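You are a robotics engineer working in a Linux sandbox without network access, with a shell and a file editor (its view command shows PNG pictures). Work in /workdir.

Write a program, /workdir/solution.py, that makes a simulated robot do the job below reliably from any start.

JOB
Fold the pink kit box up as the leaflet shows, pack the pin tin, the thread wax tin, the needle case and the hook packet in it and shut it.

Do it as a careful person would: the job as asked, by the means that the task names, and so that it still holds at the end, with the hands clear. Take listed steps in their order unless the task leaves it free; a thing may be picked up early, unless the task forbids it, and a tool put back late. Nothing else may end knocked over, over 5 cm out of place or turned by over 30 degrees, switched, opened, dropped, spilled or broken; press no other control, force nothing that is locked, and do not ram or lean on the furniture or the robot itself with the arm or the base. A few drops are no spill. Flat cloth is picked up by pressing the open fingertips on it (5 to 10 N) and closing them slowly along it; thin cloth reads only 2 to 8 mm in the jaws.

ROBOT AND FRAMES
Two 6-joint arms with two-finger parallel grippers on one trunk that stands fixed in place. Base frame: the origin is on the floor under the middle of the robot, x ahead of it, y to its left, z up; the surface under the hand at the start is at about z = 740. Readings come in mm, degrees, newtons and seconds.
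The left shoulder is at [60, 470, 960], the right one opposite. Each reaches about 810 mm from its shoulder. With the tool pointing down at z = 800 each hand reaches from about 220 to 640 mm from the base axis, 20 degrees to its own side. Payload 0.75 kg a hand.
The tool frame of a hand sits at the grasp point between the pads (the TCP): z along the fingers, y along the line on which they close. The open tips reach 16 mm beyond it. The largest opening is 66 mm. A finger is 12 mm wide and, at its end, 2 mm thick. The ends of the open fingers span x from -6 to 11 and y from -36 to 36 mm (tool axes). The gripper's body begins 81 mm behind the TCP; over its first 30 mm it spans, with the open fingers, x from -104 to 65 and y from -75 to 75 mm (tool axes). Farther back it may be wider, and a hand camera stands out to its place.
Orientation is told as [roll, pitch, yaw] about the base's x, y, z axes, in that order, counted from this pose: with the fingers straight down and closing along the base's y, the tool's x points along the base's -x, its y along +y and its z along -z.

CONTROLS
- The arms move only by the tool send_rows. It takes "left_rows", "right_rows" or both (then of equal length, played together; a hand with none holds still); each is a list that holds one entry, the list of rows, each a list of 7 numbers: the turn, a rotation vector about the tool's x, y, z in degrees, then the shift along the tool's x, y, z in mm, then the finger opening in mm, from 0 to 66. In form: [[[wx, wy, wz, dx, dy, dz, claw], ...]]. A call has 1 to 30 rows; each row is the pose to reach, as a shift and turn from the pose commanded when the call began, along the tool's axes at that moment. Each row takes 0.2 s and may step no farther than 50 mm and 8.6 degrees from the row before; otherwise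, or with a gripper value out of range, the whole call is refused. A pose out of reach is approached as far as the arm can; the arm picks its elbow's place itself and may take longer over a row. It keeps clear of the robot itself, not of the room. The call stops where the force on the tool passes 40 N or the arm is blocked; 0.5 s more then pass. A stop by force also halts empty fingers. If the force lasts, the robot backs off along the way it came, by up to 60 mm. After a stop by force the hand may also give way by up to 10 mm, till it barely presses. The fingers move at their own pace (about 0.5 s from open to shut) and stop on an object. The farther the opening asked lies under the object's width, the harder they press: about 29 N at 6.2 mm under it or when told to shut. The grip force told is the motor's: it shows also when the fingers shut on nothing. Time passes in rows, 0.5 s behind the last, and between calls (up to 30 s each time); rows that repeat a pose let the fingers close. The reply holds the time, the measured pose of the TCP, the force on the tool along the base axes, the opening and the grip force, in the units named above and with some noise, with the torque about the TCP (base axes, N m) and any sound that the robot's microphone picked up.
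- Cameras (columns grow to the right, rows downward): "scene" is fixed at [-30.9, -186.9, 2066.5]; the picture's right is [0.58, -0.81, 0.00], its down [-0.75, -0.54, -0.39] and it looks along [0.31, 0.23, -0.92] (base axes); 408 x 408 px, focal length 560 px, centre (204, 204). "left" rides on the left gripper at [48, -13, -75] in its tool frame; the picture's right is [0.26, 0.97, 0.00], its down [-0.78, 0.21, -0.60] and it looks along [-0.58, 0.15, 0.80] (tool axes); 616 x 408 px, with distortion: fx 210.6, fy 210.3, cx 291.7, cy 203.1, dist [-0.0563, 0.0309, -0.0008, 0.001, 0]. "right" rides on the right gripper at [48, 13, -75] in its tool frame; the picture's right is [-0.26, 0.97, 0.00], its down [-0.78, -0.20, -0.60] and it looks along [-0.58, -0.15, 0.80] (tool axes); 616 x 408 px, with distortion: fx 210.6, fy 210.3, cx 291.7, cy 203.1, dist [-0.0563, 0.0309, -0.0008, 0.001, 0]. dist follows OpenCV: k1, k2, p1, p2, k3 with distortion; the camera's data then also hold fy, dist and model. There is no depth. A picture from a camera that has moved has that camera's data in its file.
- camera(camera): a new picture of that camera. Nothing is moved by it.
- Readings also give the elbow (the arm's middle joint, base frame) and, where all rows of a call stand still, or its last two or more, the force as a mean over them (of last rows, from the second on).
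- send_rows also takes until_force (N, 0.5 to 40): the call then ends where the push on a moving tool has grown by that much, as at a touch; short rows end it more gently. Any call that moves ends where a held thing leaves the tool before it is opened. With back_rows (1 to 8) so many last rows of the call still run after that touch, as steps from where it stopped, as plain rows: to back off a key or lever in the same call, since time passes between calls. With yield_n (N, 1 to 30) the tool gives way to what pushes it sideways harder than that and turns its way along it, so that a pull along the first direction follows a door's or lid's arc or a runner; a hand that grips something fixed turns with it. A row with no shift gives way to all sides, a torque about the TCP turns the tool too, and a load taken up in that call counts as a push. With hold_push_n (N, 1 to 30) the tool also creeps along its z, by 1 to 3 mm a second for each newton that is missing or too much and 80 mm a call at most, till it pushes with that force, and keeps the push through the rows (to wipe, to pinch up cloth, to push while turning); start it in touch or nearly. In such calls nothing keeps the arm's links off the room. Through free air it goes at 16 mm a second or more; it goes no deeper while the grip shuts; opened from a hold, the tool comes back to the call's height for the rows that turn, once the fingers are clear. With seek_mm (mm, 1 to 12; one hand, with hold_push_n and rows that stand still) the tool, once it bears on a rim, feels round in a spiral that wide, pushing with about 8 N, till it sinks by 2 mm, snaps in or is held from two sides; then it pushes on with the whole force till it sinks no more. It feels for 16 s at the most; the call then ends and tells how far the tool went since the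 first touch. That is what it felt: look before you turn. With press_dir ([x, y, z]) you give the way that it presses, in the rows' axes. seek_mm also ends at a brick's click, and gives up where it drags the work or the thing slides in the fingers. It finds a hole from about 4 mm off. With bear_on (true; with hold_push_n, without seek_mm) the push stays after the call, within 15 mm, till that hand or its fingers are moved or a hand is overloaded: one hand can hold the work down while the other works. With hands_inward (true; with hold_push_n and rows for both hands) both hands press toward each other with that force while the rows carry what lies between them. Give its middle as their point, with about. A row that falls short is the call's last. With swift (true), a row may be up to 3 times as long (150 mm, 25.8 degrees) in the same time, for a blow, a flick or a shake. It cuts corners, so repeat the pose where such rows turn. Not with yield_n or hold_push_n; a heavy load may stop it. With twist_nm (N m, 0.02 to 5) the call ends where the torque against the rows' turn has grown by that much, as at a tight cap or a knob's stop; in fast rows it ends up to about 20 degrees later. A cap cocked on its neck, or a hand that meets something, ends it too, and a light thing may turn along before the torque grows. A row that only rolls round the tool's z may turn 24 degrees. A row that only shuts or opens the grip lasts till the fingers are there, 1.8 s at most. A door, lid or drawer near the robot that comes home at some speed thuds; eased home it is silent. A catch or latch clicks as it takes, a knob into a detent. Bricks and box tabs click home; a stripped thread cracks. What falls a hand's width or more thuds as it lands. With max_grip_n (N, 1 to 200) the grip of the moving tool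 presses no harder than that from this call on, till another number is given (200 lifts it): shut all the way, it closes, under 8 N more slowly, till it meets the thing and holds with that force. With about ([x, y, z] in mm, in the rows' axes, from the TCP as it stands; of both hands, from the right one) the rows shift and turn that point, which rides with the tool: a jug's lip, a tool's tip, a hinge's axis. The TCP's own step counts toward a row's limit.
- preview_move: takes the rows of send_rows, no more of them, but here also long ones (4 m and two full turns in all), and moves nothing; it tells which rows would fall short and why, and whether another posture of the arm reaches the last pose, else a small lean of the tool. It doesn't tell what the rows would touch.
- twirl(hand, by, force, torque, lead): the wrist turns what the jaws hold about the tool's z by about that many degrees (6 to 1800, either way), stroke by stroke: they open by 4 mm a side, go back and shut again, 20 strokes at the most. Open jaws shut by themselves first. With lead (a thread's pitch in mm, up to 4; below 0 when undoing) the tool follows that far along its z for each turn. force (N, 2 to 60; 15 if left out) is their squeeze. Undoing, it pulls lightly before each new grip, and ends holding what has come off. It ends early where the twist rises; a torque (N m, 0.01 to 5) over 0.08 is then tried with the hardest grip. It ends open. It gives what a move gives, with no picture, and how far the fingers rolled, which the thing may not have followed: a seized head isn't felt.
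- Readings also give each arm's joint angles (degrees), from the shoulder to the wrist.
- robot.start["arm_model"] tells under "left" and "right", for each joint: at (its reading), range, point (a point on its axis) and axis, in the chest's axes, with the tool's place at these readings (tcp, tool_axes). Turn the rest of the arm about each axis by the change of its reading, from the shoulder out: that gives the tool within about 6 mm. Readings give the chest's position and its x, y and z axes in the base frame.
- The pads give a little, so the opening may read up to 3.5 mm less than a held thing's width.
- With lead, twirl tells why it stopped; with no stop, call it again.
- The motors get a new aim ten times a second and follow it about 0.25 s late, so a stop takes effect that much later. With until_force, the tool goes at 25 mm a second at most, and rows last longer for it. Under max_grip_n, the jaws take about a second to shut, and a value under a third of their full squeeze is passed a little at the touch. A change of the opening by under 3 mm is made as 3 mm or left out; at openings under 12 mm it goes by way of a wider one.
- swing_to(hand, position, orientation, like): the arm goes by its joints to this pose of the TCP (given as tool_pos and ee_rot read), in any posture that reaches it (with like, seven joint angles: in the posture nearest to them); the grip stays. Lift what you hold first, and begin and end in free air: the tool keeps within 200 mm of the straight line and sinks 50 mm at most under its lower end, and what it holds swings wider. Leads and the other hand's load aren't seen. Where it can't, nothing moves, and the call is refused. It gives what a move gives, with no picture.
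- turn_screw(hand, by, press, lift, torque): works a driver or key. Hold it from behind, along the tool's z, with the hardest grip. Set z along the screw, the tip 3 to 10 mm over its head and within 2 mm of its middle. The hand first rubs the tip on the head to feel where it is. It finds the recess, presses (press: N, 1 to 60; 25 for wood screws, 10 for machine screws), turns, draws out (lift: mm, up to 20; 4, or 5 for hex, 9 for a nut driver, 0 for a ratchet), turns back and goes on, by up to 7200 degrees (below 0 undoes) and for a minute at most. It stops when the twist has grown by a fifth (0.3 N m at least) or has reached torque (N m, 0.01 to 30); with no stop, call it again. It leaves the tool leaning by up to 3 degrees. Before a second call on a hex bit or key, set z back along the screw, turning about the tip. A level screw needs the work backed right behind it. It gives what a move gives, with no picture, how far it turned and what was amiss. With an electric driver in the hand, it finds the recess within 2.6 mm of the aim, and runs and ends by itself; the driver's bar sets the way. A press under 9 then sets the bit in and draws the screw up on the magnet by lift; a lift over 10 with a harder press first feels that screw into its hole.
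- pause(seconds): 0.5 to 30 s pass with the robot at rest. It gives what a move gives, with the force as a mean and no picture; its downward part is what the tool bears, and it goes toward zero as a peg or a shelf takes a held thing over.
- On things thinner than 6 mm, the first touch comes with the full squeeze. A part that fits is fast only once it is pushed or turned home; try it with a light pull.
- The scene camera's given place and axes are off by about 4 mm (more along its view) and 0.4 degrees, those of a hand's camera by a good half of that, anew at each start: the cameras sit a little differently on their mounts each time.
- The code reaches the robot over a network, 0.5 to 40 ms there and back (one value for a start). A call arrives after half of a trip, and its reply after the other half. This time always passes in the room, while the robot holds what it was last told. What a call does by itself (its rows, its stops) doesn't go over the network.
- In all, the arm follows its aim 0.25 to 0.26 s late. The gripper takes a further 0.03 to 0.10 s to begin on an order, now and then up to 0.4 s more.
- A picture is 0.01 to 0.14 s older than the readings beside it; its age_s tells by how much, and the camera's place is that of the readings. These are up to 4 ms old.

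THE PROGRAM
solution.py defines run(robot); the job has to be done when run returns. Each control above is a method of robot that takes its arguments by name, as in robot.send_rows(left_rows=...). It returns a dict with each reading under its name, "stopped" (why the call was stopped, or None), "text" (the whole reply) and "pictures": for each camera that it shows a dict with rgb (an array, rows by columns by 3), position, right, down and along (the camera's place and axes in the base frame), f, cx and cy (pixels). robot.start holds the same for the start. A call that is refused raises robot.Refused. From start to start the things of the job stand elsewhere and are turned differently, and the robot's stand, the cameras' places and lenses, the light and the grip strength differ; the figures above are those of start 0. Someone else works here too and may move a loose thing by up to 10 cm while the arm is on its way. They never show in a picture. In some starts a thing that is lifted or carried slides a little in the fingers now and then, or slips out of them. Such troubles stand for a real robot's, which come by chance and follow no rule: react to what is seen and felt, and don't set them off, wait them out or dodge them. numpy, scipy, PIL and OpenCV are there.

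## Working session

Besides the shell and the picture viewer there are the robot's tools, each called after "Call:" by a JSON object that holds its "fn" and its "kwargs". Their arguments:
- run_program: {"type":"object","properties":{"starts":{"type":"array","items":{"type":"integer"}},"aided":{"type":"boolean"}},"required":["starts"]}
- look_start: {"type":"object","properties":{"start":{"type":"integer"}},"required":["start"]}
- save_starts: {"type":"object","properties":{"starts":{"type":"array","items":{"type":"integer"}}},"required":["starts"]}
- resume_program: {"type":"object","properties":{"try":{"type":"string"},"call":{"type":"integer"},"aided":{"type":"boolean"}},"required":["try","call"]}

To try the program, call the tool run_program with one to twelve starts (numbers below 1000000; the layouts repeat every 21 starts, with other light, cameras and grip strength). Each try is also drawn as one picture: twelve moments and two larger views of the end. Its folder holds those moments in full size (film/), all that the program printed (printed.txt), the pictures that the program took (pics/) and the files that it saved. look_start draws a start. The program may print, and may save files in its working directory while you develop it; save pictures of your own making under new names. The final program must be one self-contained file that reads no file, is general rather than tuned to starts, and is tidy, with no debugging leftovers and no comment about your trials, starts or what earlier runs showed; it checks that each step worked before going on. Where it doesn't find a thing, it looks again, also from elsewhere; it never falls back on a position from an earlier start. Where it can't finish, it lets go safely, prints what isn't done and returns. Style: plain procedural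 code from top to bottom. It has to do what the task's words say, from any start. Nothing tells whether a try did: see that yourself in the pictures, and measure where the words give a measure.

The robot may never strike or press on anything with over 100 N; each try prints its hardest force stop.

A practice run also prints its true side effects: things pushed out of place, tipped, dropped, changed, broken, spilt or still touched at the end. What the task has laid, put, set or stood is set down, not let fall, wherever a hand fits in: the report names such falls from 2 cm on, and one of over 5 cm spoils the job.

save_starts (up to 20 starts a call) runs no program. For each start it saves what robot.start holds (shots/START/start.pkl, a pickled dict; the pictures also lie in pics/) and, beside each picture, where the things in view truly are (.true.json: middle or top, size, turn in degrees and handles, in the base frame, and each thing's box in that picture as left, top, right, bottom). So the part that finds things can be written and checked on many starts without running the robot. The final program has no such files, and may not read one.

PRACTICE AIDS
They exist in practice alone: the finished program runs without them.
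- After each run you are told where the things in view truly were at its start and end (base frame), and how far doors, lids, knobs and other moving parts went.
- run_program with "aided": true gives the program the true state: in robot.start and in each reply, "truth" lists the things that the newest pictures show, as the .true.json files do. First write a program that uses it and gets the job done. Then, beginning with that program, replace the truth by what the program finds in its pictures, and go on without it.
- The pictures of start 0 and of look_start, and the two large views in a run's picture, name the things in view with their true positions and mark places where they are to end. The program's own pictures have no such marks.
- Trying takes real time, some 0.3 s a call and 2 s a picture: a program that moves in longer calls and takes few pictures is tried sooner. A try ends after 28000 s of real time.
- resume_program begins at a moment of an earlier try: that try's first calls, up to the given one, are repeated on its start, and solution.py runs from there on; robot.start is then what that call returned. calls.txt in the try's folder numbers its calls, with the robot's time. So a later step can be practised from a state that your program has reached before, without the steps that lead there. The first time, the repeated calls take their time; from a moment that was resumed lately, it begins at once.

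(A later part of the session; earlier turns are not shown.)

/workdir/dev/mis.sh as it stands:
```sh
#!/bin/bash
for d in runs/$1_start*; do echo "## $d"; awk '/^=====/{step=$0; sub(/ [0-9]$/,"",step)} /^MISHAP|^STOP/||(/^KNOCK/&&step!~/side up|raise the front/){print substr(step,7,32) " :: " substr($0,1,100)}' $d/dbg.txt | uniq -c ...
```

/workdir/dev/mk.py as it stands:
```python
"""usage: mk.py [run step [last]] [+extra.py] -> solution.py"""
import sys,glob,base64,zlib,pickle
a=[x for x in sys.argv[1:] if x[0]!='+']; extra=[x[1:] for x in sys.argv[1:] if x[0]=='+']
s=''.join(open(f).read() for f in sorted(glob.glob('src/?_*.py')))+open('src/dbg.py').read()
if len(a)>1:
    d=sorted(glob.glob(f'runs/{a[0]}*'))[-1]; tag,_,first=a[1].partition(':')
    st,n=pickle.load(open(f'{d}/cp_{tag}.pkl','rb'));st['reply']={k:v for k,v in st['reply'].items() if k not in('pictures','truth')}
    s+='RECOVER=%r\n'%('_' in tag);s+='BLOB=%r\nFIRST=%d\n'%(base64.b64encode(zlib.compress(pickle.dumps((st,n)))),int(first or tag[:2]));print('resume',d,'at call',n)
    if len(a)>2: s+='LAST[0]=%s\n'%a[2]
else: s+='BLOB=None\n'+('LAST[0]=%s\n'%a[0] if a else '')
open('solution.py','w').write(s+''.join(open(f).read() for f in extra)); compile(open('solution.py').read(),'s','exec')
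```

```bash
cd /workdir; cat > dev/front.sh <<'E'
#!/bin/bash
# front/rim/inner truth through the front steps
for d in "$@"; do echo -n "$(basename $d | sed 's/_start/:/') "; awk 'function v(n,  s){s=$0; sub(/.*TRUE/,"",s); if(match(s," " n "=-?[0-9]+")) return substr(s,RSTART+length(n)+2,RLENGTH-length(n)-2); return 0} /^=====/{on=($0~/raise the front|bend the wall/)} on&&/\] (prised|more|up|held|free|twisted) /{printf "%s %s/%s/%s  ", substr($2,1,2), v("front"), v("rim"), v("inner")}' $d/dbg.txt; echo "x$(grep -c '===== click' $d/dbg.txt)"; done
E
chmod +x dev/front.sh; dev/front.sh runs/093_start* runs/083_start{55,77,63,46} runs/088_start{84,85,88,89} runs/076_start{12,19}; python3 dev/mk.py 9
```

```text
093:42 pr 0/14/39  up 86/12/31  he 88/10/29  fr 47/5/19  tw 30/15/98  he 30/14/100  fr 37/5/57  x1
093:46 pr 14/44/13  up 86/31/5  he 88/29/5  fr 47/19/1  tw 30/101/12  he 31/102/10  fr 37/58/1  x4
093:77 pr 0/22/36  up 86/19/26  he 88/17/24  fr 47/10/16  tw 29/23/90  he 30/22/91  fr 36/10/52  x1
093:85 pr 0/18/41  up 75/22/43  he 76/22/43  fr 40/10/22  tw 27/21/94  he 27/20/96  fr 34/10/54  x1
093:89 pr 0/14/40  up 90/8/24  he 91/8/24  fr 49/4/17  tw 31/14/99  he 31/12/100  fr 38/4/57  x1
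093:94 pr 1/-1/0  pr 14/25/22  up 88/15/12  he 89/14/12  fr 48/9/8  tw 32/24/87  he 32/22/89  fr 38/11/50  x1
083:55 pr 1/-1/-1  pr 0/29/16  mo 0/38/17  up 79/41/13  he 82/38/11  fr 43/20/4  tw 29/96/16  he 30/98/15  fr 33/56/5  x2
083:77 pr 0/21/16  mo 0/43/19  up 83/34/11  he 85/33/11  fr 45/20/6  tw 27/95/19  he 28/98/17  fr 35/55/8  x2
083:63 pr 1/-1/-1  pr 14/22/18  up 89/14/10  he 90/13/9  fr 48/8/6  tw 32/23/88  he 32/22/89  fr 38/10/50  x1
083:46 pr 0/16/20  mo 0/1/16  up 86/10/28  he 88/9/27  fr 47/4/18  tw 28/14/100  he 28/12/102  fr 36/4/58  x1
088:84 pr 0/10/46  up 76/14/51  he 77/12/51  fr 41/1/27  tw 29/11/103  he 29/10/104  fr 36/1/59  x1
088:85 pr 0/9/60  up 75/11/59  he 77/11/58  fr 40/1/31  tw 29/10/102  he 30/10/103  fr 36/1/59  x1
088:88 pr 19/19/16  mo 23/19/16  up 91/11/8  he 91/11/8  fr 49/7/5  tw 30/19/94  he 29/18/96  fr 38/8/54  x1
088:89 pr 15/19/24  up 90/10/13  he 91/10/13  fr 49/6/9  tw 31/18/93  he 31/17/95  fr 38/7/54  x1
076:12 pr 0/8/56  up 72/13/61  he 74/11/61  fr 39/1/33  tw 29/10/103  he 29/10/103  fr 34/1/59  x1
076:19 pr 0/11/47  up 79/14/48  he 81/13/47  fr 43/3/24  tw 31/13/98  he 32/12/99  fr 36/3/56  x1
```

Call:
{"fn": "run_program", "kwargs": {"starts": [2102,2103,2104,2107], "aided": true}}

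```text
start 2102: the program ran to its end; ended at 714 s after 389 calls; force stops 0; side effects: none; picture: runs/095_start2102/film.png
truly, at the start (base frame, mm): pink kit box middle [396.0, -114.0, 741.0], turned -163.0 degrees; pin tin middle [515.0, 344.0, 757.0], turned -71.0 degrees; pink kit box inside top [397.0, -116.0, 743.0], turned -163.0 degrees; thread wax tin middle [541.0, 268.0, 757.0], turned -71.0 degrees; needle case middle [458.0, 282.0, 757.0], turned -67.0 degrees; hook packet middle [388.0, 258.0, 757.0], turned -76.0 degrees; pink kit box front wall middle [368.0, -23.0, 741.0], turned to -0.0 degrees (shut 90.0, open 0.0); pink kit box wall top middle [360.0, 3.0, 741.0], turned to -0.0 degrees (shut 90.0, open 0.0); pink kit box inner wall middle [352.0, 29.0, 741.0], turned to -0.0 degrees (shut 90.0, open 0.0); pink kit box right front ear middle [252.0, -57.0, 741.0], turned to -0.0 degrees (shut 90.0, open 0.0); pink kit box right side middle [281.0, -150.0, 741.0], turned to 0.0 degrees (shut 90.0, open 0.0); notions board middle [462.0, 284.0, 744.0], turned -71.0 degrees; pink kit box left front ear middle [482.0, 14.0, 741.0], turned to -0.0 degrees (shut 90.0, open 0.0); pink kit box back wall middle [425.0, -206.0, 741.0], turned to -0.0 degrees (shut 90.0, open 0.0); pink kit box left side middle [511.0, -79.0, 741.0], turned to 0.0 degrees (shut 90.0, open 0.0); pink kit box right back ear middle [309.0, -241.0, 741.0], turned to 0.0 degrees (shut 90.0, open 0.0)
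truly, at the end (base frame, mm): pink kit box middle [388.0, 43.0, 742.0], turned -158.0 degrees; pin tin middle [515.0, 344.0, 757.0], turned -71.0 degrees; pink kit box inside top [388.0, 42.0, 743.0], turned -158.0 degrees; thread wax tin middle [541.0, 268.0, 757.0], turned -71.0 degrees; needle case middle [458.0, 282.0, 757.0], turned -67.0 degrees; hook packet middle [388.0, 258.0, 757.0], turned -76.0 degrees; notions board middle [462.0, 284.0, 744.0], turned -71.0 degrees; pink kit box right lid wing middle [358.0, -173.0, 742.0], turned to 0.5 degrees (shut 90.0, open 0.0); pink kit box wall top middle [362.0, 107.0, 790.0], turned to 80.0 degrees (shut 90.0, open 0.0); pink kit box front wall middle [361.0, 110.0, 766.0], turned to 89.5 degrees (shut 90.0, open 0.0); pink kit box inner wall middle [363.0, 103.0, 767.0], turned to 99.0 degrees (shut 90.0, open 0.0); pink kit box lid flap middle [491.0, -209.0, 742.0], turned to 0.1 degrees (shut 90.0, open 0.0); pink kit box lid middle [458.0, -129.0, 742.0], turned to -0.0 degrees (shut 90.0, open 0.0); pink kit box right back ear middle [350.0, -47.0, 765.0], turned to 88.2 degrees (shut 90.0, open 0.0); pink kit box left side middle [478.0, 80.0, 766.0], turned to 88.9 degrees (shut 90.0, open 0.0); pink kit box right side middle [299.0, 7.0, 766.0], turned to 91.6 degrees (shut 90.0, open 0.0)
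truly, parts that move: pink kit box front wall turns from 90 (shut) to 0 (open) degrees: -0 at the start, -3.2 to 91.6 on the way, 89.5 at the end; pink kit box wall top turns from 90 (shut) to 0 (open) degrees: -0 at the start, -0 to 81 on the way, 80 at the end; pink kit box inner wall turns from 90 (shut) to 0 (open) degrees: -0 at the start, -0 to 134 on the way, 99 at the end; pink kit box right front ear turns from 90 (shut) to 0 (open) degrees: -0 at the start, -17.3 to 141.4 on the way, 89.6 at the end; pink kit box right side turns from 90 (shut) to 0 (open) degrees: 0 at the start, 0 to 142.4 on the way, 91.6 at the end; pink kit box left front ear turns from 90 (shut) to 0 (open) degrees: -0 at the start, -3.7 to 140.6 on the way, 89.6 at the end; pink kit box back wall turns from 90 (shut) to 0 (open) degrees: -0 at the start, -1.8 to 0.6 on the way, 0 at the end; pink kit box left side turns from 90 (shut) to 0 (open) degrees: 0 at the start, 0 to 136.2 on the way, 88.9 at the end
Stopped: dev stop. Not done: click the inner wall down; press the inner wall home; fold the back wall up; fold the lid's flap in; fold the lid's left wing in; fold the lid's right wing in; set the tray down; press the inner wall home; pack the pin tin; pack the thread wax tin; pack the needle case; pack the hook packet; shut the lid.

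start 2103: the program ran to its end; ended at 657 s after 378 calls; force stops 0; side effects: none; picture: runs/095_start2103/film.png
truly, at the start (base frame, mm): pink kit box middle [457.0, -120.0, 741.0], turned -1.0 degrees; pin tin middle [508.0, 326.0, 757.0], turned -84.0 degrees; pink kit box inside top [457.0, -118.0, 743.0], turned -1.0 degrees; thread wax tin middle [516.0, 247.0, 757.0], turned -84.0 degrees; needle case middle [437.0, 279.0, 757.0], turned -80.0 degrees; hook packet middle [365.0, 271.0, 757.0], turned -89.0 degrees; notions board middle [442.0, 279.0, 744.0], turned -84.0 degrees; pink kit box lid flap middle [461.0, 153.0, 741.0], turned to 0.0 degrees (shut 90.0, open 0.0); pink kit box left back ear middle [338.0, -23.0, 741.0], turned to 0.0 degrees (shut 90.0, open 0.0); pink kit box left side middle [337.0, -118.0, 741.0], turned to 0.0 degrees (shut 90.0, open 0.0); pink kit box left lid wing middle [350.0, 71.0, 741.0], turned to 0.0 degrees (shut 90.0, open 0.0); pink kit box lid middle [460.0, 67.0, 741.0], turned to 0.0 degrees (shut 90.0, open 0.0); pink kit box left front ear middle [336.0, -215.0, 741.0], turned to -0.0 degrees (shut 90.0, open 0.0); pink kit box back wall middle [459.0, -24.0, 741.0], turned to -0.0 degrees (shut 90.0, open 0.0); pink kit box right lid wing middle [570.0, 68.0, 741.0], turned to 0.0 degrees (shut 90.0, open 0.0); pink kit box front wall middle [456.0, -215.0, 741.0], turned to -0.0 degrees (shut 90.0, open 0.0)
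truly, at the end (base frame, mm): pink kit box middle [395.0, -124.0, 742.0], turned -28.0 degrees; pin tin middle [508.0, 326.0, 757.0], turned -84.0 degrees; pink kit box inside top [396.0, -122.0, 743.0], turned -28.0 degrees; thread wax tin middle [516.0, 247.0, 757.0], turned -84.0 degrees; needle case middle [437.0, 279.0, 757.0], turned -80.0 degrees; hook packet middle [365.0, 271.0, 757.0], turned -89.0 degrees; pink kit box wall top middle [363.0, -184.0, 790.0], turned to 79.3 degrees (shut 90.0, open 0.0); pink kit box front wall middle [362.0, -187.0, 766.0], turned to 89.5 degrees (shut 90.0, open 0.0); pink kit box inner wall middle [365.0, -181.0, 767.0], turned to 99.7 degrees (shut 90.0, open 0.0); notions board middle [442.0, 279.0, 744.0], turned -84.0 degrees; pink kit box right side middle [480.0, -168.0, 766.0], turned to 90.5 degrees (shut 90.0, open 0.0); pink kit box left side middle [310.0, -79.0, 766.0], turned to 91.6 degrees (shut 90.0, open 0.0); pink kit box left lid wing middle [385.0, 95.0, 742.0], turned to 0.5 degrees (shut 90.0, open 0.0); pink kit box right back ear middle [489.0, -93.0, 765.0], turned to 83.8 degrees (shut 90.0, open 0.0); pink kit box left back ear middle [366.0, -29.0, 765.0], turned to 85.7 degrees (shut 90.0, open 0.0); pink kit box lid flap middle [521.0, 118.0, 742.0], turned to 0.2 degrees (shut 90.0, open 0.0)
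truly, parts that move: pink kit box lid flap turns from 90 (shut) to 0 (open) degrees: 0 at the start, 0 to 0.2 on the way, 0.2 at the end; pink kit box left back ear turns from 90 (shut) to 0 (open) degrees: 0 at the start, -18.4 to 147.9 on the way, 85.7 at the end; pink kit box left side turns from 90 (shut) to 0 (open) degrees: 0 at the start, 0 to 142.8 on the way, 91.6 at the end; pink kit box left lid wing turns from 90 (shut) to 0 (open) degrees: 0 at the start, 0 to 0.5 on the way, 0.5 at the end; pink kit box lid turns from 90 (shut) to 0 (open) degrees: 0 at the start, 0 to 1.1 on the way, 0 at the end; pink kit box left front ear turns from 90 (shut) to 0 (open) degrees: -0 at the start, -18.4 to 141.9 on the way, 89.6 at the end; pink kit box back wall turns from 90 (shut) to 0 (open) degrees: -0 at the start, -0.8 to 0.5 on the way, -0 at the end; pink kit box right lid wing turns from 90 (shut) to 0 (open) degrees: 0 at the start, 0 to 0.1 on the way, 0.1 at the end
Stopped: dev stop. Not done: click the inner wall down; press the inner wall home; fold the back wall up; fold the lid's flap in; fold the lid's left wing in; fold the lid's right wing in; set the tray down; press the inner wall home; pack the pin tin; pack the thread wax tin; pack the needle case; pack the hook packet; shut the lid.

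start 2104: the program ran to its end; ended at 719 s after 389 calls; force stops 0; side effects: none; picture: runs/095_start2104/film.png
truly, at the start (base frame, mm): pink kit box middle [392.0, -108.0, 741.0], turned -177.0 degrees; pin tin middle [544.0, 319.0, 757.0], turned -87.0 degrees; pink kit box inside top [392.0, -109.0, 743.0], turned -177.0 degrees; thread wax tin middle [548.0, 239.0, 757.0], turned -87.0 degrees; needle case middle [471.0, 275.0, 757.0], turned -83.0 degrees; hook packet middle [398.0, 271.0, 757.0], turned -92.0 degrees; pink kit box front wall middle [386.0, -12.0, 741.0], turned to -0.0 degrees (shut 90.0, open 0.0); pink kit box wall top middle [385.0, 15.0, 741.0], turned to -0.0 degrees (shut 90.0, open 0.0); pink kit box inner wall middle [383.0, 42.0, 741.0], turned to -0.0 degrees (shut 90.0, open 0.0); pink kit box right front ear middle [266.0, -17.0, 741.0], turned to -0.0 degrees (shut 90.0, open 0.0); pink kit box right side middle [271.0, -115.0, 741.0], turned to 0.0 degrees (shut 90.0, open 0.0); pink kit box left front ear middle [507.0, -4.0, 741.0], turned to -0.0 degrees (shut 90.0, open 0.0); pink kit box left side middle [512.0, -101.0, 741.0], turned to 0.0 degrees (shut 90.0, open 0.0); pink kit box back wall middle [397.0, -203.0, 741.0], turned to -0.0 degrees (shut 90.0, open 0.0); pink kit box right back ear middle [277.0, -210.0, 741.0], turned to 0.0 degrees (shut 90.0, open 0.0); pink kit box left back ear middle [518.0, -196.0, 741.0], turned to 0.0 degrees (shut 90.0, open 0.0)
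truly, at the end (base frame, mm): pink kit box middle [398.0, 42.0, 742.0], turned -158.0 degrees; pin tin middle [544.0, 319.0, 757.0], turned -87.0 degrees; pink kit box inside top [399.0, 40.0, 743.0], turned -158.0 degrees; thread wax tin middle [548.0, 239.0, 757.0], turned -87.0 degrees; needle case middle [471.0, 275.0, 757.0], turned -83.0 degrees; hook packet middle [398.0, 271.0, 757.0], turned -92.0 degrees; pink kit box right lid wing middle [367.0, -175.0, 742.0], turned to 0.6 degrees (shut 90.0, open 0.0); notions board middle [476.0, 275.0, 744.0], turned -87.0 degrees; pink kit box wall top middle [372.0, 105.0, 790.0], turned to 79.4 degrees (shut 90.0, open 0.0); pink kit box front wall middle [371.0, 108.0, 766.0], turned to 89.5 degrees (shut 90.0, open 0.0); pink kit box inner wall middle [374.0, 102.0, 767.0], turned to 99.6 degrees (shut 90.0, open 0.0); pink kit box lid flap middle [501.0, -210.0, 742.0], turned to 0.0 degrees (shut 90.0, open 0.0); pink kit box lid middle [468.0, -131.0, 742.0], turned to -0.0 degrees (shut 90.0, open 0.0); pink kit box right back ear middle [360.0, -48.0, 765.0], turned to 87.9 degrees (shut 90.0, open 0.0); pink kit box left side middle [488.0, 78.0, 766.0], turned to 89.6 degrees (shut 90.0, open 0.0); pink kit box right side middle [309.0, 6.0, 766.0], turned to 91.6 degrees (shut 90.0, open 0.0)
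truly, parts that move: pink kit box front wall turns from 90 (shut) to 0 (open) degrees: -0 at the start, -1.5 to 91 on the way, 89.5 at the end; pink kit box wall top turns from 90 (shut) to 0 (open) degrees: -0 at the start, -0 to 80.7 on the way, 79.4 at the end; pink kit box inner wall turns from 90 (shut) to 0 (open) degrees: -0 at the start, -0 to 133.7 on the way, 99.6 at the end; pink kit box right front ear turns from 90 (shut) to 0 (open) degrees: -0 at the start, -11.7 to 141.9 on the way, 89.6 at the end; pink kit box right side turns from 90 (shut) to 0 (open) degrees: 0 at the start, 0 to 140.1 on the way, 91.6 at the end; pink kit box left front ear turns from 90 (shut) to 0 (open) degrees: -0 at the start, -3.6 to 140.2 on the way, 89.6 at the end; pink kit box left side turns from 90 (shut) to 0 (open) degrees: 0 at the start, 0 to 136.1 on the way, 89.6 at the end; pink kit box back wall turns from 90 (shut) to 0 (open) degrees: -0 at the start, -1 to 0.8 on the way, -0 at the end
Stopped: dev stop. Not done: click the inner wall down; press the inner wall home; fold the back wall up; fold the lid's flap in; fold the lid's left wing in; fold the lid's right wing in; set the tray down; press the inner wall home; pack the pin tin; pack the thread wax tin; pack the needle case; pack the hook packet; shut the lid.

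start 2107: the program ran to its end; ended at 584 s after 306 calls; force stops 1, the hardest at 40 N; side effects: none; picture: runs/095_start2107/film.png
truly, at the start (base frame, mm): pink kit box middle [377.0, -102.0, 741.0], turned 12.0 degrees; pin tin middle [527.0, 326.0, 757.0], turned -95.0 degrees; pink kit box inside top [377.0, -100.0, 743.0], turned 12.0 degrees; thread wax tin middle [520.0, 247.0, 757.0], turned -95.0 degrees; needle case middle [449.0, 293.0, 757.0], turned -91.0 degrees; hook packet middle [376.0, 299.0, 757.0], turned -100.0 degrees; pink kit box back wall middle [357.0, -8.0, 741.0], turned to -0.0 degrees (shut 90.0, open 0.0); pink kit box left side middle [259.0, -127.0, 741.0], turned to 0.0 degrees (shut 90.0, open 0.0); pink kit box left back ear middle [239.0, -34.0, 741.0], turned to 0.0 degrees (shut 90.0, open 0.0); pink kit box front wall middle [398.0, -195.0, 741.0], turned to -0.0 degrees (shut 90.0, open 0.0); notions board middle [454.0, 293.0, 744.0], turned -95.0 degrees; pink kit box right side middle [495.0, -76.0, 741.0], turned to 0.0 degrees (shut 90.0, open 0.0); pink kit box wall top middle [403.0, -222.0, 741.0], turned to -0.0 degrees (shut 90.0, open 0.0); pink kit box left front ear middle [280.0, -223.0, 741.0], turned to -0.0 degrees (shut 90.0, open 0.0); pink kit box right back ear middle [475.0, 17.0, 741.0], turned to 0.0 degrees (shut 90.0, open 0.0); pink kit box lid middle [338.0, 80.0, 741.0], turned to 0.0 degrees (shut 90.0, open 0.0)
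truly, at the end (base frame, mm): pink kit box middle [398.0, -121.0, 742.0], turned -27.0 degrees; pin tin middle [527.0, 326.0, 757.0], turned -95.0 degrees; pink kit box inside top [399.0, -119.0, 743.0], turned -27.0 degrees; thread wax tin middle [520.0, 247.0, 757.0], turned -95.0 degrees; needle case middle [449.0, 293.0, 757.0], turned -91.0 degrees; hook packet middle [376.0, 299.0, 757.0], turned -100.0 degrees; pink kit box wall top middle [367.0, -182.0, 790.0], turned to 80.4 degrees (shut 90.0, open 0.0); pink kit box front wall middle [366.0, -185.0, 766.0], turned to 89.5 degrees (shut 90.0, open 0.0); pink kit box inner wall middle [369.0, -179.0, 767.0], turned to 98.6 degrees (shut 90.0, open 0.0); notions board middle [454.0, 293.0, 744.0], turned -95.0 degrees; pink kit box right side middle [484.0, -164.0, 766.0], turned to 88.9 degrees (shut 90.0, open 0.0); pink kit box left side middle [312.0, -78.0, 766.0], turned to 91.6 degrees (shut 90.0, open 0.0); pink kit box left lid wing middle [384.0, 98.0, 742.0], turned to 0.6 degrees (shut 90.0, open 0.0); pink kit box right back ear middle [493.0, -88.0, 766.0], turned to 83.0 degrees (shut 90.0, open 0.0); pink kit box left back ear middle [368.0, -26.0, 765.0], turned to 83.9 degrees (shut 90.0, open 0.0); pink kit box lid flap middle [520.0, 123.0, 742.0], turned to 0.1 degrees (shut 90.0, open 0.0)
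truly, parts that move: pink kit box back wall turns from 90 (shut) to 0 (open) degrees: -0 at the start, -3.6 to 0.6 on the way, -0.1 at the end; pink kit box left side turns from 90 (shut) to 0 (open) degrees: 0 at the start, 0 to 142 on the way, 91.6 at the end; pink kit box left back ear turns from 90 (shut) to 0 (open) degrees: 0 at the start, -16.1 to 145.4 on the way, 83.9 at the end; pink kit box front wall turns from 90 (shut) to 0 (open) degrees: -0 at the start, -0 to 90.7 on the way, 89.5 at the end; pink kit box right side turns from 90 (shut) to 0 (open) degrees: 0 at the start, 0 to 136 on the way, 88.9 at the end; pink kit box wall top turns from 90 (shut) to 0 (open) degrees: -0 at the start, -0 to 81.8 on the way, 80.4 at the end; pink kit box left front ear turns from 90 (shut) to 0 (open) degrees: -0 at the start, -16.1 to 142.5 on the way, 89.6 at the end; pink kit box right back ear turns from 90 (shut) to 0 (open) degrees: 0 at the start, -3 to 143.9 on the way, 83 at the end
Stopped: dev stop. Not done: click the inner wall down; press the inner wall home; fold the back wall up; fold the lid's flap in; fold the lid's left wing in; fold the lid's right wing in; set the tray down; press the inner wall home; pack the pin tin; pack the thread wax tin; pack the needle case; pack the hook packet; shut the lid.
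```

```bash
cd /workdir; dev/front.sh runs/095_start*; dev/mis.sh 095 | cut -c1-130
```

```text
095:2102 pr 59/12/2  up 91/13/2  he 92/14/3  fr 49/10/1  tw 31/30/81  he 31/29/83  fr 38/14/46  x1
095:2103 pr 0/0/0  pr 0/15/42  up 87/12/30  he 89/11/29  fr 48/5/19  tw 31/15/96  he 31/14/98  fr 37/5/56  x1
095:2104 pr 52/15/4  up 91/13/3  he 91/13/3  fr 49/10/1  tw 28/27/88  he 27/25/90  fr 38/12/51  x1
095:2107 pr 0/22/28  up 88/14/16  he 90/13/15  fr 48/8/11  tw 30/21/92  he 30/20/93  fr 38/9/53  x1
## runs/095_start2102
 1 raise the front wall :: MISHAP the box does not look as expected
## runs/095_start2103
## runs/095_start2104
 1 fold the right front ear in :: MISHAP the arm fell short
 1 raise the front wall :: MISHAP the box does not look as expected
 1 bend the wall top over :: KNOCK [306] right front ear 81.5 -> 75.2
## runs/095_start2107
 1 fold the right back ear in :: MISHAP stopped in row 5 (right hand): the force on the tool passed its limit at 40 N (the reading
```

```bash
cd /workdir && python3 dev/final.py && wc -l src/*.py && cat src/d_strokes.py
```

```text
unused top: []
2279 lines; over 130: 11
   260 src/a_head.py
   435 src/b_vision.py
   275 src/c_motion.py
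   448 src/d_strokes.py
   119 src/dbg.py
   470 src/e_steps.py
   117 src/f_pack.py
    89 src/g_close.py
   218 src/h_run.py
  2431 total


# ---------------------------------------------------------------- strokes
# A stroke's poses are made in the box frame, so that they follow each new look at the box.

ELASTIC_BEND = 16.0
FULL_BEND = 142.0
KEPT_SHARE = 0.58
CREASE_MOMENT = 1.2
DOUBLE_WALL, BESIDE_WALL = 6.7, 44.0
FREE = cKDTree([-1000 * UP])
Plan = namedtuple("Plan", "worth room hand choice hold balls")


def from_box(pose, place=None):
    b, B = place or box_pose()
    return Pose(b + B @ pose.p, B @ pose.R, pose.claw, B @ pose.force)


def to_box(pose):
    b, B = box_pose()
    return Pose((pose.p - b) @ B, B.T @ pose.R, pose.claw, pose.force @ B)


def stroke(hand, *poses, **options):
    move(hand, *map(from_box, poses), **options)


def raised(pose, rise):
    return pose._replace(p=pose.p + UP * rise, force=np.zeros(3))


def withdrawn(pose, way):
    return pose._replace(p=pose.p - pose.R[:, 2] * way, force=np.zeros(3))


def tip_at(point, R, finger, claw, force=np.zeros(3)):
    """The pose with a fingertip over a point and its lowest corner at that point's height."""
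    p = point - R @ fingertip(finger, claw)
    p[2] = point[2] - (finger_edges(finger, claw) @ R[2]).min()
    return Pose(p, R, claw, force)


def pinching(angles, name, spot, way, flip, claw):
    """The pose with the fingers on both faces of a panel, pointing along a way of the blank, their tips at a spot."""
    point, F = panel_point(angles, name, spot)
    R = F @ tool_axes(vec(*way, 0), flip * UP)
    return Pose(point + F[:, 2] * DOUBLE_WALL / 2 * (name == "front") - R @ TIP, R, claw)


def rate(hand, options, obstacles, count):
    """The best of some options (cost, choice, poses) for one hand; each pose has its trees for body and fingers.

    A choice that has failed more than once in this step costs more."""
    plans = []
    for cost, choice, poses in options:
        poses = [from_box(pose) for pose in poses]
        room, filled = min(25, 2 * min(joint_margin(hand, pose.p, pose.R) for pose in poses) + 6), []
        if room > -10 and len(poses) > 1 and abs(np.diff([inverse(hand, pose.p, pose.R) for pose in poses], axis=0)).max() > 130:
            continue
        for pose, (body, fingers) in zip(poses, obstacles):
            if room > -10:
                filled.append(hand_balls(hand, *pose[:3]))
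                room = min(room, room_around(hand, pose, filled[-1]) + 5, room_from_card(filled[-1], body, FINGERS) + 5,
                           2 * room_from_card(filled[-1], fingers) + 12)
        if room > -10:
            cost += 10 * max(0, state["failed"].count(repr((hand, choice))) - 1) if state["failed"] else 0
            plans.append(Plan(room - cost, room, hand, choice, None, tuple(map(np.concatenate, zip(*filled)))))
    return sorted(plans, key=lambda plan: -plan.worth)[:count]


def presses(*spots):
    """Ways to press shut fingertips on spots of the flat card, the first spots and the upright ways first."""
    def options(hand):
        (b, B), held = box_pose(), state["hold", hand]
        heading = np.degrees(np.arctan2(*((b - shoulder(hand)) @ B)[1::-1]))
        if held is not None and cdist(spots, [(held.p + held.R @ TIP)[:2]]).min() < 1:
            yield -8, held, [held]
        for k, spot in enumerate(spots):
            for lean, toward in [(0, 0)] + list(product((15, 25, 35, 45), (-60, -30, 0, 30, 60))):
                for spin in range(0, 360, 45):
                    pose = tip_at(vec(*spot, CARD), leaning(spin, lean, heading + toward), 0, 0)
                    yield k + lean / 15, pose, [pose._replace(force=-18 * UP)]

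    return options


def plan_stroke(options, shapes, touched, holds=None, held=()):
    """Choose a hand and an option, and for the other hand one of its ways to hold the box."""
    obstacles = [(card_tree([shape]), card_tree([shape], touched)) for shape in shapes]
    swept, plans = [(card_tree([creases(), *shapes]), card_tree([creases(), *shapes], held))], []
    for hand in HANDS:
        works = rate(hand, options, obstacles, 16)
        if holds is None:
            plans += works
        elif works:
            for work, hold in product(works, rate(other(hand), holds(other(hand)), swept, 150)):
                room = min(work.room, hold.room, 0.7 * gap_between(work.balls, hold.balls))
                cost = work.room - work.worth + hold.room - hold.worth
                plans.append(work._replace(worth=room - cost, room=room, hold=hold.choice))
    return best(plans)


def best(plans):
    return max(filter(None, plans), key=lambda plan: plan.worth, default=None)


def hold_down(hand, pose, force=-12 * UP):
    """Press shut fingertips on the flat card."""
    travel(hand, from_box(raised(pose, 60)))
    look(hand)
    stroke(hand, raised(pose, 8), pose._replace(force=-5 * UP))
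    move(hand, hand_pose(hand)._replace(claw=0, force=box_pose()[1] @ force))
    state["hold", hand] = pose


def tip_height(hand):
    p, R, claw, _ = hand_pose(hand)
    return p[2] + (finger_edges(0, claw) @ R[2]).min() - TABLE


def land_on_wall(hand, pose, force, least=BESIDE_WALL):
    """Set the fingertips on the narrow top of the double wall and press; where they slide off, aim the other way."""
    for height in (least, least, BESIDE_WALL):
        travel(hand, from_box(withdrawn(raised(pose, 12), 40)))
        look(hand)
        glide(hand, from_box(raised(pose, 12)))
        look(hand)
        state["hold", hand] = pose
        stroke(hand, raised(pose, 4), pose._replace(force=-6 * UP), step=4)
        tell(hand, "landed")
        if tip_height(hand) > height:
            move(hand, hand_pose(hand)._replace(claw=pose.claw, force=box_pose()[1] @ force))
            tell(hand, "bears")
            if tip_height(hand) > BESIDE_WALL:
                return
        pose = pose._replace(p=pose.p - vec(0, np.copysign(2.5, to_box(hand_pose(hand)).p[1] - pose.p[1]), 0))
        let_up(hand)
    raise Mishap("the fingertips miss the wall's top")


def let_up(*hands):
    for hand in hands or HANDS:
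        if state["hold", hand] is not None:
            here, state["hold", hand] = hand_pose(hand)._replace(claw=state["claw", hand]), None
            move(hand, here, raised(here, 60) if tip_height(hand) < 15 else withdrawn(raised(here, 12), 45), step=15)


def get_ready(plan, force=-10 * UP):
    """Have the other hand hold the card down as a plan wants it, unless it does so already."""
    if state["hold", other(plan.hand)] is not plan.hold:
        let_up()
        park(plan.hand)
        hold_down(other(plan.hand), plan.hold, force)


def expect(name, value, spread):
    reset(SLOT["creases"][[INDEX[name]]], value, spread)


def box_was_touched():
    loosen(SLOT["box"], [5, 5, 0, 0, 0, 2.5])
    bent = SLOT["creases"][(creases() > 15) | (np.arange(len(NAMES)) == INDEX["lid"]) & (angle("back") > 15)]
    loosen(bent, np.sqrt(np.maximum(4 - state["cov"][bent, bent], 0)))


def room_of(plan):
    return -10 if plan is None else plan.room


def chosen(plan):
    if room_of(plan) < 0:
        raise Mishap("the hands have no room")
    say(plan_line(plan))
    state["chosen"] = repr((plan.hand, plan.choice))
    return plan


def dwell(seconds):
    """Keep a crease bent, so that it takes its set."""
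    state["reply"] = state["robot"].pause(seconds=seconds)


def examine(y, *names):
    """Look closely at some creases, from above a spot on the box's middle line, if a hand gets there."""
    tree, plans = card_tree([creases()]), []
    for name in names:
        expect(name, angle(name), 8)
    for hand in HANDS:
        poses = [(abs(spin % 180 - 90) / 10 + abs(lean) / 5, Pose(vec(0, y, 115), leaning(spin, lean, 90), 66))
                 for spin, lean in product((60, 90, 120, 240, 270, 300), (0, -15, 15))]
        plans += rate(hand, [(cost, pose, [pose]) for cost, pose in poses], [(tree, tree)], 1)
    plan = best(plans)
    if room_of(plan) > 5:
        park(other(plan.hand))
        travel(plan.hand, from_box(plan.choice))
        look(plan.hand)


def slack(pose):
    return pose._replace(force=np.zeros(3))


# ---------------------------------------------------------------- lifting a panel off the mat
# One leaning finger of the open hand takes the free edge up: first with its very tip, by friction,
# until the crease has a set, and then from beneath.

LIFT_CLAW, PRISE_LEAN, PRISE_PUSH, OVER_EDGE = 56.0, 11.0, 12.0, 8.0
Edge = namedtuple("Edge", "crease panel spot width")


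def lifted(edge, bend):
    """Crease angles while an edge is lifted: the creases between it and the one that folds give a little."""
    _, hinge, out, _ = PANELS[edge.crease]
    length = (vec(*edge.spot) - hinge) @ out
    changed = {name: angle(name) + ELASTIC_BEND * load(edge, bend) * (vec(*edge.spot) - PANELS[name][1]) @ out / length
               for name in carried_by(edge.panel)[:-len(carried_by(edge.crease))]}
    return creases({**changed, edge.crease: bend})


def load(edge, bend):
    """The share of its first stiffness with which a crease resists a bend."""
    return np.interp(bend - angle(edge.crease), [0, ELASTIC_BEND, 60], [0, 1, 0.7])


def carrying(edge, bend, lean, finger, under, squeeze=0):
    """The pose in which a finger bears the edge, its tip so far under it and squeezing it toward the crease."""
    shape, out = lifted(edge, bend), vec(*PANELS[edge.crease][2], 0)
    point, F = panel_point(shape, edge.panel, edge.spot)
    R, claw = turn(np.cross(UP, out) * lean) @ tool_axes(-UP, finger * out), np.interp(bend, [100, 125], [LIFT_CLAW, 14])
    chord = (point - panel_point(shape, edge.crease, PANELS[edge.crease][1])[0]) @ np.stack([out, UP], 1)
    lift = load(edge, bend) * CREASE_MOMENT * edge.width / np.linalg.norm(chord)
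    force = unit(chord) @ (lift * np.stack([UP, -out]) - squeeze * np.stack([out, UP]))
    corner = point - F[:, 2] * CARD / 2
    if under == 0:
        return tip_at(corner, R, finger, claw, force)
    tip = corner + under * (R[:, 2] if F[:, 2] @ R[:, 2] < 0 else -F @ out)
    return Pose(tip - R @ fingertip(finger, claw), R, claw, force)


def plan_lift(edge, top, holds):
    bends = (0, 20, 50, 95, top)
    options = [(abs(lean - 25) / 4, (edge, lean, finger),
                [carrying(edge, bend, lean if bend else PRISE_LEAN, finger, 10 * (bend > 0)) for bend in bends])
               for lean in (15, 20, 25) for finger in (-1, 1)]
    return plan_stroke(options, [lifted(edge, bend) for bend in bends],
                       [name for name in NAMES if edge.crease in carried_by(name)], holds)


def gap_under(edge):
    return panel_point(creases(), edge.panel, edge.spot)[0][2] - CARD / 2


def feel_edge(hand, at, out, squeeze):
    """Slide a fingertip over the mat until the gripper's motor feels an edge. Tells whether it did."""
    def depth():
        return (at.p - to_box(hand_pose(hand)).p) @ out

    def pushing(inward, down, push):
        return at._replace(p=at.p - inward * out, force=-down * UP - push * out)

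    glide(hand, from_box(raised(pushing(-8, 0, 0), 12)))
    stroke(hand, raised(pushing(-8, 0, 0), 5), pushing(-8, 5, 0), step=6)
    stroke(hand, pushing(-8, 2.5, 0), pushing(-4, 2.5, 1), pushing(0, 4.5, 2), step=3)
    tell(hand, "push 0", -1 if (hand_pose(hand).R[:, 1] @ box_pose()[1] @ out) < 0 else 1)
    for push in squeeze + vec(3.5, 5.5, 7.5, 9.5):
        stroke(hand, pushing(depth(), squeeze - 2, push), step=3)
        tell(hand, f"push {push}", -1 if (hand_pose(hand).R[:, 1] @ box_pose()[1] @ out) < 0 else 1)
        if state["reply"][hand + "_grip_force"] > squeeze or force_felt(hand) > 33 or depth() > OVER_EDGE:
            break
    return depth() < OVER_EDGE


def prise_up(hand, edge, finger, squeeze):
    """Take an edge that lies on the mat up by friction, till its crease has a set.

    The push follows the panel step by step, so that the arm does not wind up and fling it."""
    for name in carried_by(edge.panel):
        if abs(angle(name)) < 12:
            expect(name, 0, 1)
    out, at = vec(*PANELS[edge.crease][2], 0), carrying(edge, 0, PRISE_LEAN, finger, 0)
    arc = [carrying(edge, bend, PRISE_LEAN, finger, 0, PRISE_PUSH) for bend in np.linspace(0, 39, 14)]
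    heights = [pose.p[2] - at.p[2] for pose in arc]
    if feel_edge(hand, at, out, squeeze):
        ground = hand_pose(hand).p[2]
        for rise in np.arange(3, heights[-1] + 18, 3):
            k = np.searchsorted(heights, hand_pose(hand).p[2] - ground)
            if k >= len(arc) - 1 or state["reply"][hand + "_grip_force"] < 1:
                break
            ahead = (to_box(hand_pose(hand)).p + arc[k + 1].p - arc[k].p - at.p) @ out - 0.5
            stroke(hand, arc[k]._replace(p=at.p + ahead * out + rise * UP), step=3, onward=True)
            tell(hand, "step", finger)
        tell(hand, "prised", finger)
    stroke(hand, *(slack(pose._replace(p=pose.p + 4 * out)) for pose in arc[:5:-3]), raised(at._replace(p=at.p + 12 * out), 18))


def lift_edge(plan, top, squeeze):
    """Take an edge off the mat and carry it up till its crease is bent to the top angle; the other hand holds."""
    hand, (edge, lean, finger), out = plan.hand, plan.choice, vec(*PANELS[plan.choice[0].crease][2], 0)

    def beside(lean, under):
        at = slack(carrying(edge, angle(edge.crease), lean, finger, under))
        return at._replace(p=at.p + 10 * out)

    travel(hand, from_box(raised(beside(PRISE_LEAN, 0), 25)))
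    look(hand)
    for harder in (0, 1, 2):
        if gap_under(edge) < 5.5:
            prise_up(hand, edge, finger, squeeze + harder)
            box_was_touched()
            expect(edge.crease, 8, 8)
            look(hand)
    if gap_under(edge) < 4:
        raise Mishap("the edge slips off the finger")
    under = min(10, gap_under(edge) - 1)
    stroke(hand, beside(lean, under), *(
        carrying(edge, bend, lean, finger, np.interp(bend, [40, 60], [under, 11]), np.interp(bend, [30, 60], [4, 0]))
        for bend in np.linspace(angle(edge.crease), top, int(top / 7))))
    box_was_touched()


def ease_off(plan, top):
    """Let a carried panel spring back, and draw the hand away."""
    edge, lean, finger = plan.choice
    way = [slack(carrying(edge, bend, lean, finger, 11)) for bend in np.linspace(top, KEPT_SHARE * top - 10, 7)]
    stroke(plan.hand, *way, withdrawn(way[-1], 50), step=20)
    expect(edge.crease, KEPT_SHARE * top, 8)


# ---------------------------------------------------------------- pinching

def plan_pinch(name, grips, shapes, holds=None):
    """Choose among grips (cost, spot, way) on a panel that is to take some shapes."""
    options = [(cost, (spot, way, flip), [pinching(shape, name, spot, way, flip, 20) for shape in shapes])
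               for cost, spot, way in grips for flip in (-1, 1)]
    return plan_stroke(options, shapes, [name, PANELS[name][0]], holds)


def take_hold(hand, name, grip):
    travel(hand, from_box(withdrawn(pinching(creases(), name, *grip, 36), 55)))
    look(hand)
    around = pinching(creases(), name, *grip, 36)
    stroke(hand, withdrawn(around, 40), around)
    set_claw(hand, 0)
    state["pressed"].discard(name)
    if not 0.3 < state["reply"][hand + "_gripper_width"] < 14:
        raise Mishap("the fingers missed the card")


def let_go(hand):
    set_claw(hand, 30)
    move(hand, withdrawn(aimed_pose(hand), 60), step=15)


# ---------------------------------------------------------------- moving the box

def placed(x, y, yaw):
    return vec(x, y, TABLE), rot_z(yaw)


def way_to(goal):
    """Places of the box from where it is to a goal (x, y, yaw)."""
    now = box_place()
    shift = np.r_[goal[:2] - now[:2], wrap(goal[2] - now[2])]
    n = int(max(np.linalg.norm(shift[:2]) / 20, abs(shift[2]) / 5)) + 2
    return [now + shift * k / n for k in range(n + 1)]


def box_is_at(goal):
    return np.linalg.norm(goal[:2] - box_place()[:2]) < 10 and abs(wrap(goal[2] - box_place()[2])) < 3


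def along_way(pose, goal):
    """A pose that rides with the box, as it is at the start, the middle and the end of the way to a goal."""
    way = way_to(goal)
    return [to_box(from_box(pose, placed(*place))) for place in (way[0], way[len(way) // 2], way[-1])]


def clear_of_things(goal):
    """A goal, shifted to the right until the card there keeps off the board and the notions outside the box."""
    goal, card = vec(*goal), card_cloud(creases())
    things = cKDTree(np.vstack([thing_cloud(name)[:, :2] for name in state["things"] if support_at(state["things"][name][0]) != TABLE + CARD] + [(0, 2000)]))
    card = (card[card[:, 2] < 30] @ rot_z(goal[2]).T)[:, :2]
    for _ in range(30):
        goal[1] -= 3 * (things.query(card + goal[:2])[0].min() < 12)
    return goal


def room_for_card(goal):
    """Clearance of the card at a goal from the robot's platform and from the leaflet."""
    b, B = placed(*goal)
    card = card_cloud(creases()) @ B.T + b
    leaflet = np.maximum((card - LEAFLET_FOOT) @ LEAFLET_FACE, abs(card[:, 1]) - LEAFLET_HALF)
    return min(room_from_platform((card, 0)), leaflet.min())


def plan_drag(goal):
    """A press on either end of the flat blank for either hand."""
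    ends = [(0, 200), (0, 260)], [(0, -30), (0, -95), (0, -150)]
    tree, plans = card_tree([creases()]), []
    for hand, spots in zip(HANDS, ends[::-1] if lid_to_the_right() else ends):
        options = [(cost, pose, along_way(pressed, goal)) for cost, pose, (pressed,) in presses(*spots)(hand)]
        plans += rate(hand, options, [(tree, tree)] * 3, 1)
    return plans[0]._replace(room=min(plan.room for plan in plans), hold=plans[1].choice) if len(plans) == 2 else None


def drag_blank(plan, goal):
    """Press the fingertips of both hands on the flat blank and draw it over the mat toward a goal."""
    holds = {"left": plan.choice, "right": plan.hold}
    for hand in HANDS:
        hold_down(hand, holds[hand], -9 * UP)
    way = way_to(goal)
    push = 4 * unit(np.r_[(way[-1] - way[0])[:2], 1e-6]) - 9 * UP
    send({hand: [(joints_for(hand, from_box(holds[hand], placed(*place))), 0, push) for place in way] for hand in HANDS})
    let_up()
    box_is_near(0.8 * way[-1] + 0.2 * way[0], 6 + np.linalg.norm(way[-1] - way[0]) / 6)
    look("right")
    look("left")


def lid_to_the_right():
    return bool(abs(wrap(box_place()[2])) > 90)


def wall_parts(name):
    return ["front", "rim", "inner", ("front ear", -1), ("front ear", 1)] if name == "front" else [name]


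def plan_slide(grips, goal):
    plans, trees = [], {name: card_tree([creases()], wall_parts(name)) for name in {grip[1] for grip in grips}}
    for hand, (cost, name, spot, way), flip in product(HANDS, grips, (-1, 1)):
        poses = along_way(pinching(creases(), name, spot, way, flip, 20), goal)
        plans += rate(hand, [(cost, (name, (spot, way, flip)), poses)], [(trees[name],) * 2] + [(FREE, FREE)] * 2, 1)
    return best(plans)


def slide_pinched(hand, pose, goal):
    move(hand, *(from_box(pose, placed(*place)) for place in way_to(goal)), step=25)
    box_is_near(goal, 6)


def slide_box(plan, goal):
    """Pinch a raised wall and slide the box to a goal."""
    park(other(plan.hand))
    take_hold(plan.hand, *plan.choice)
    slide_pinched(plan.hand, pinching(creases(), plan.choice[0], *plan.choice[1], 0), goal)
    let_go(plan.hand)
    look(plan.hand)
```

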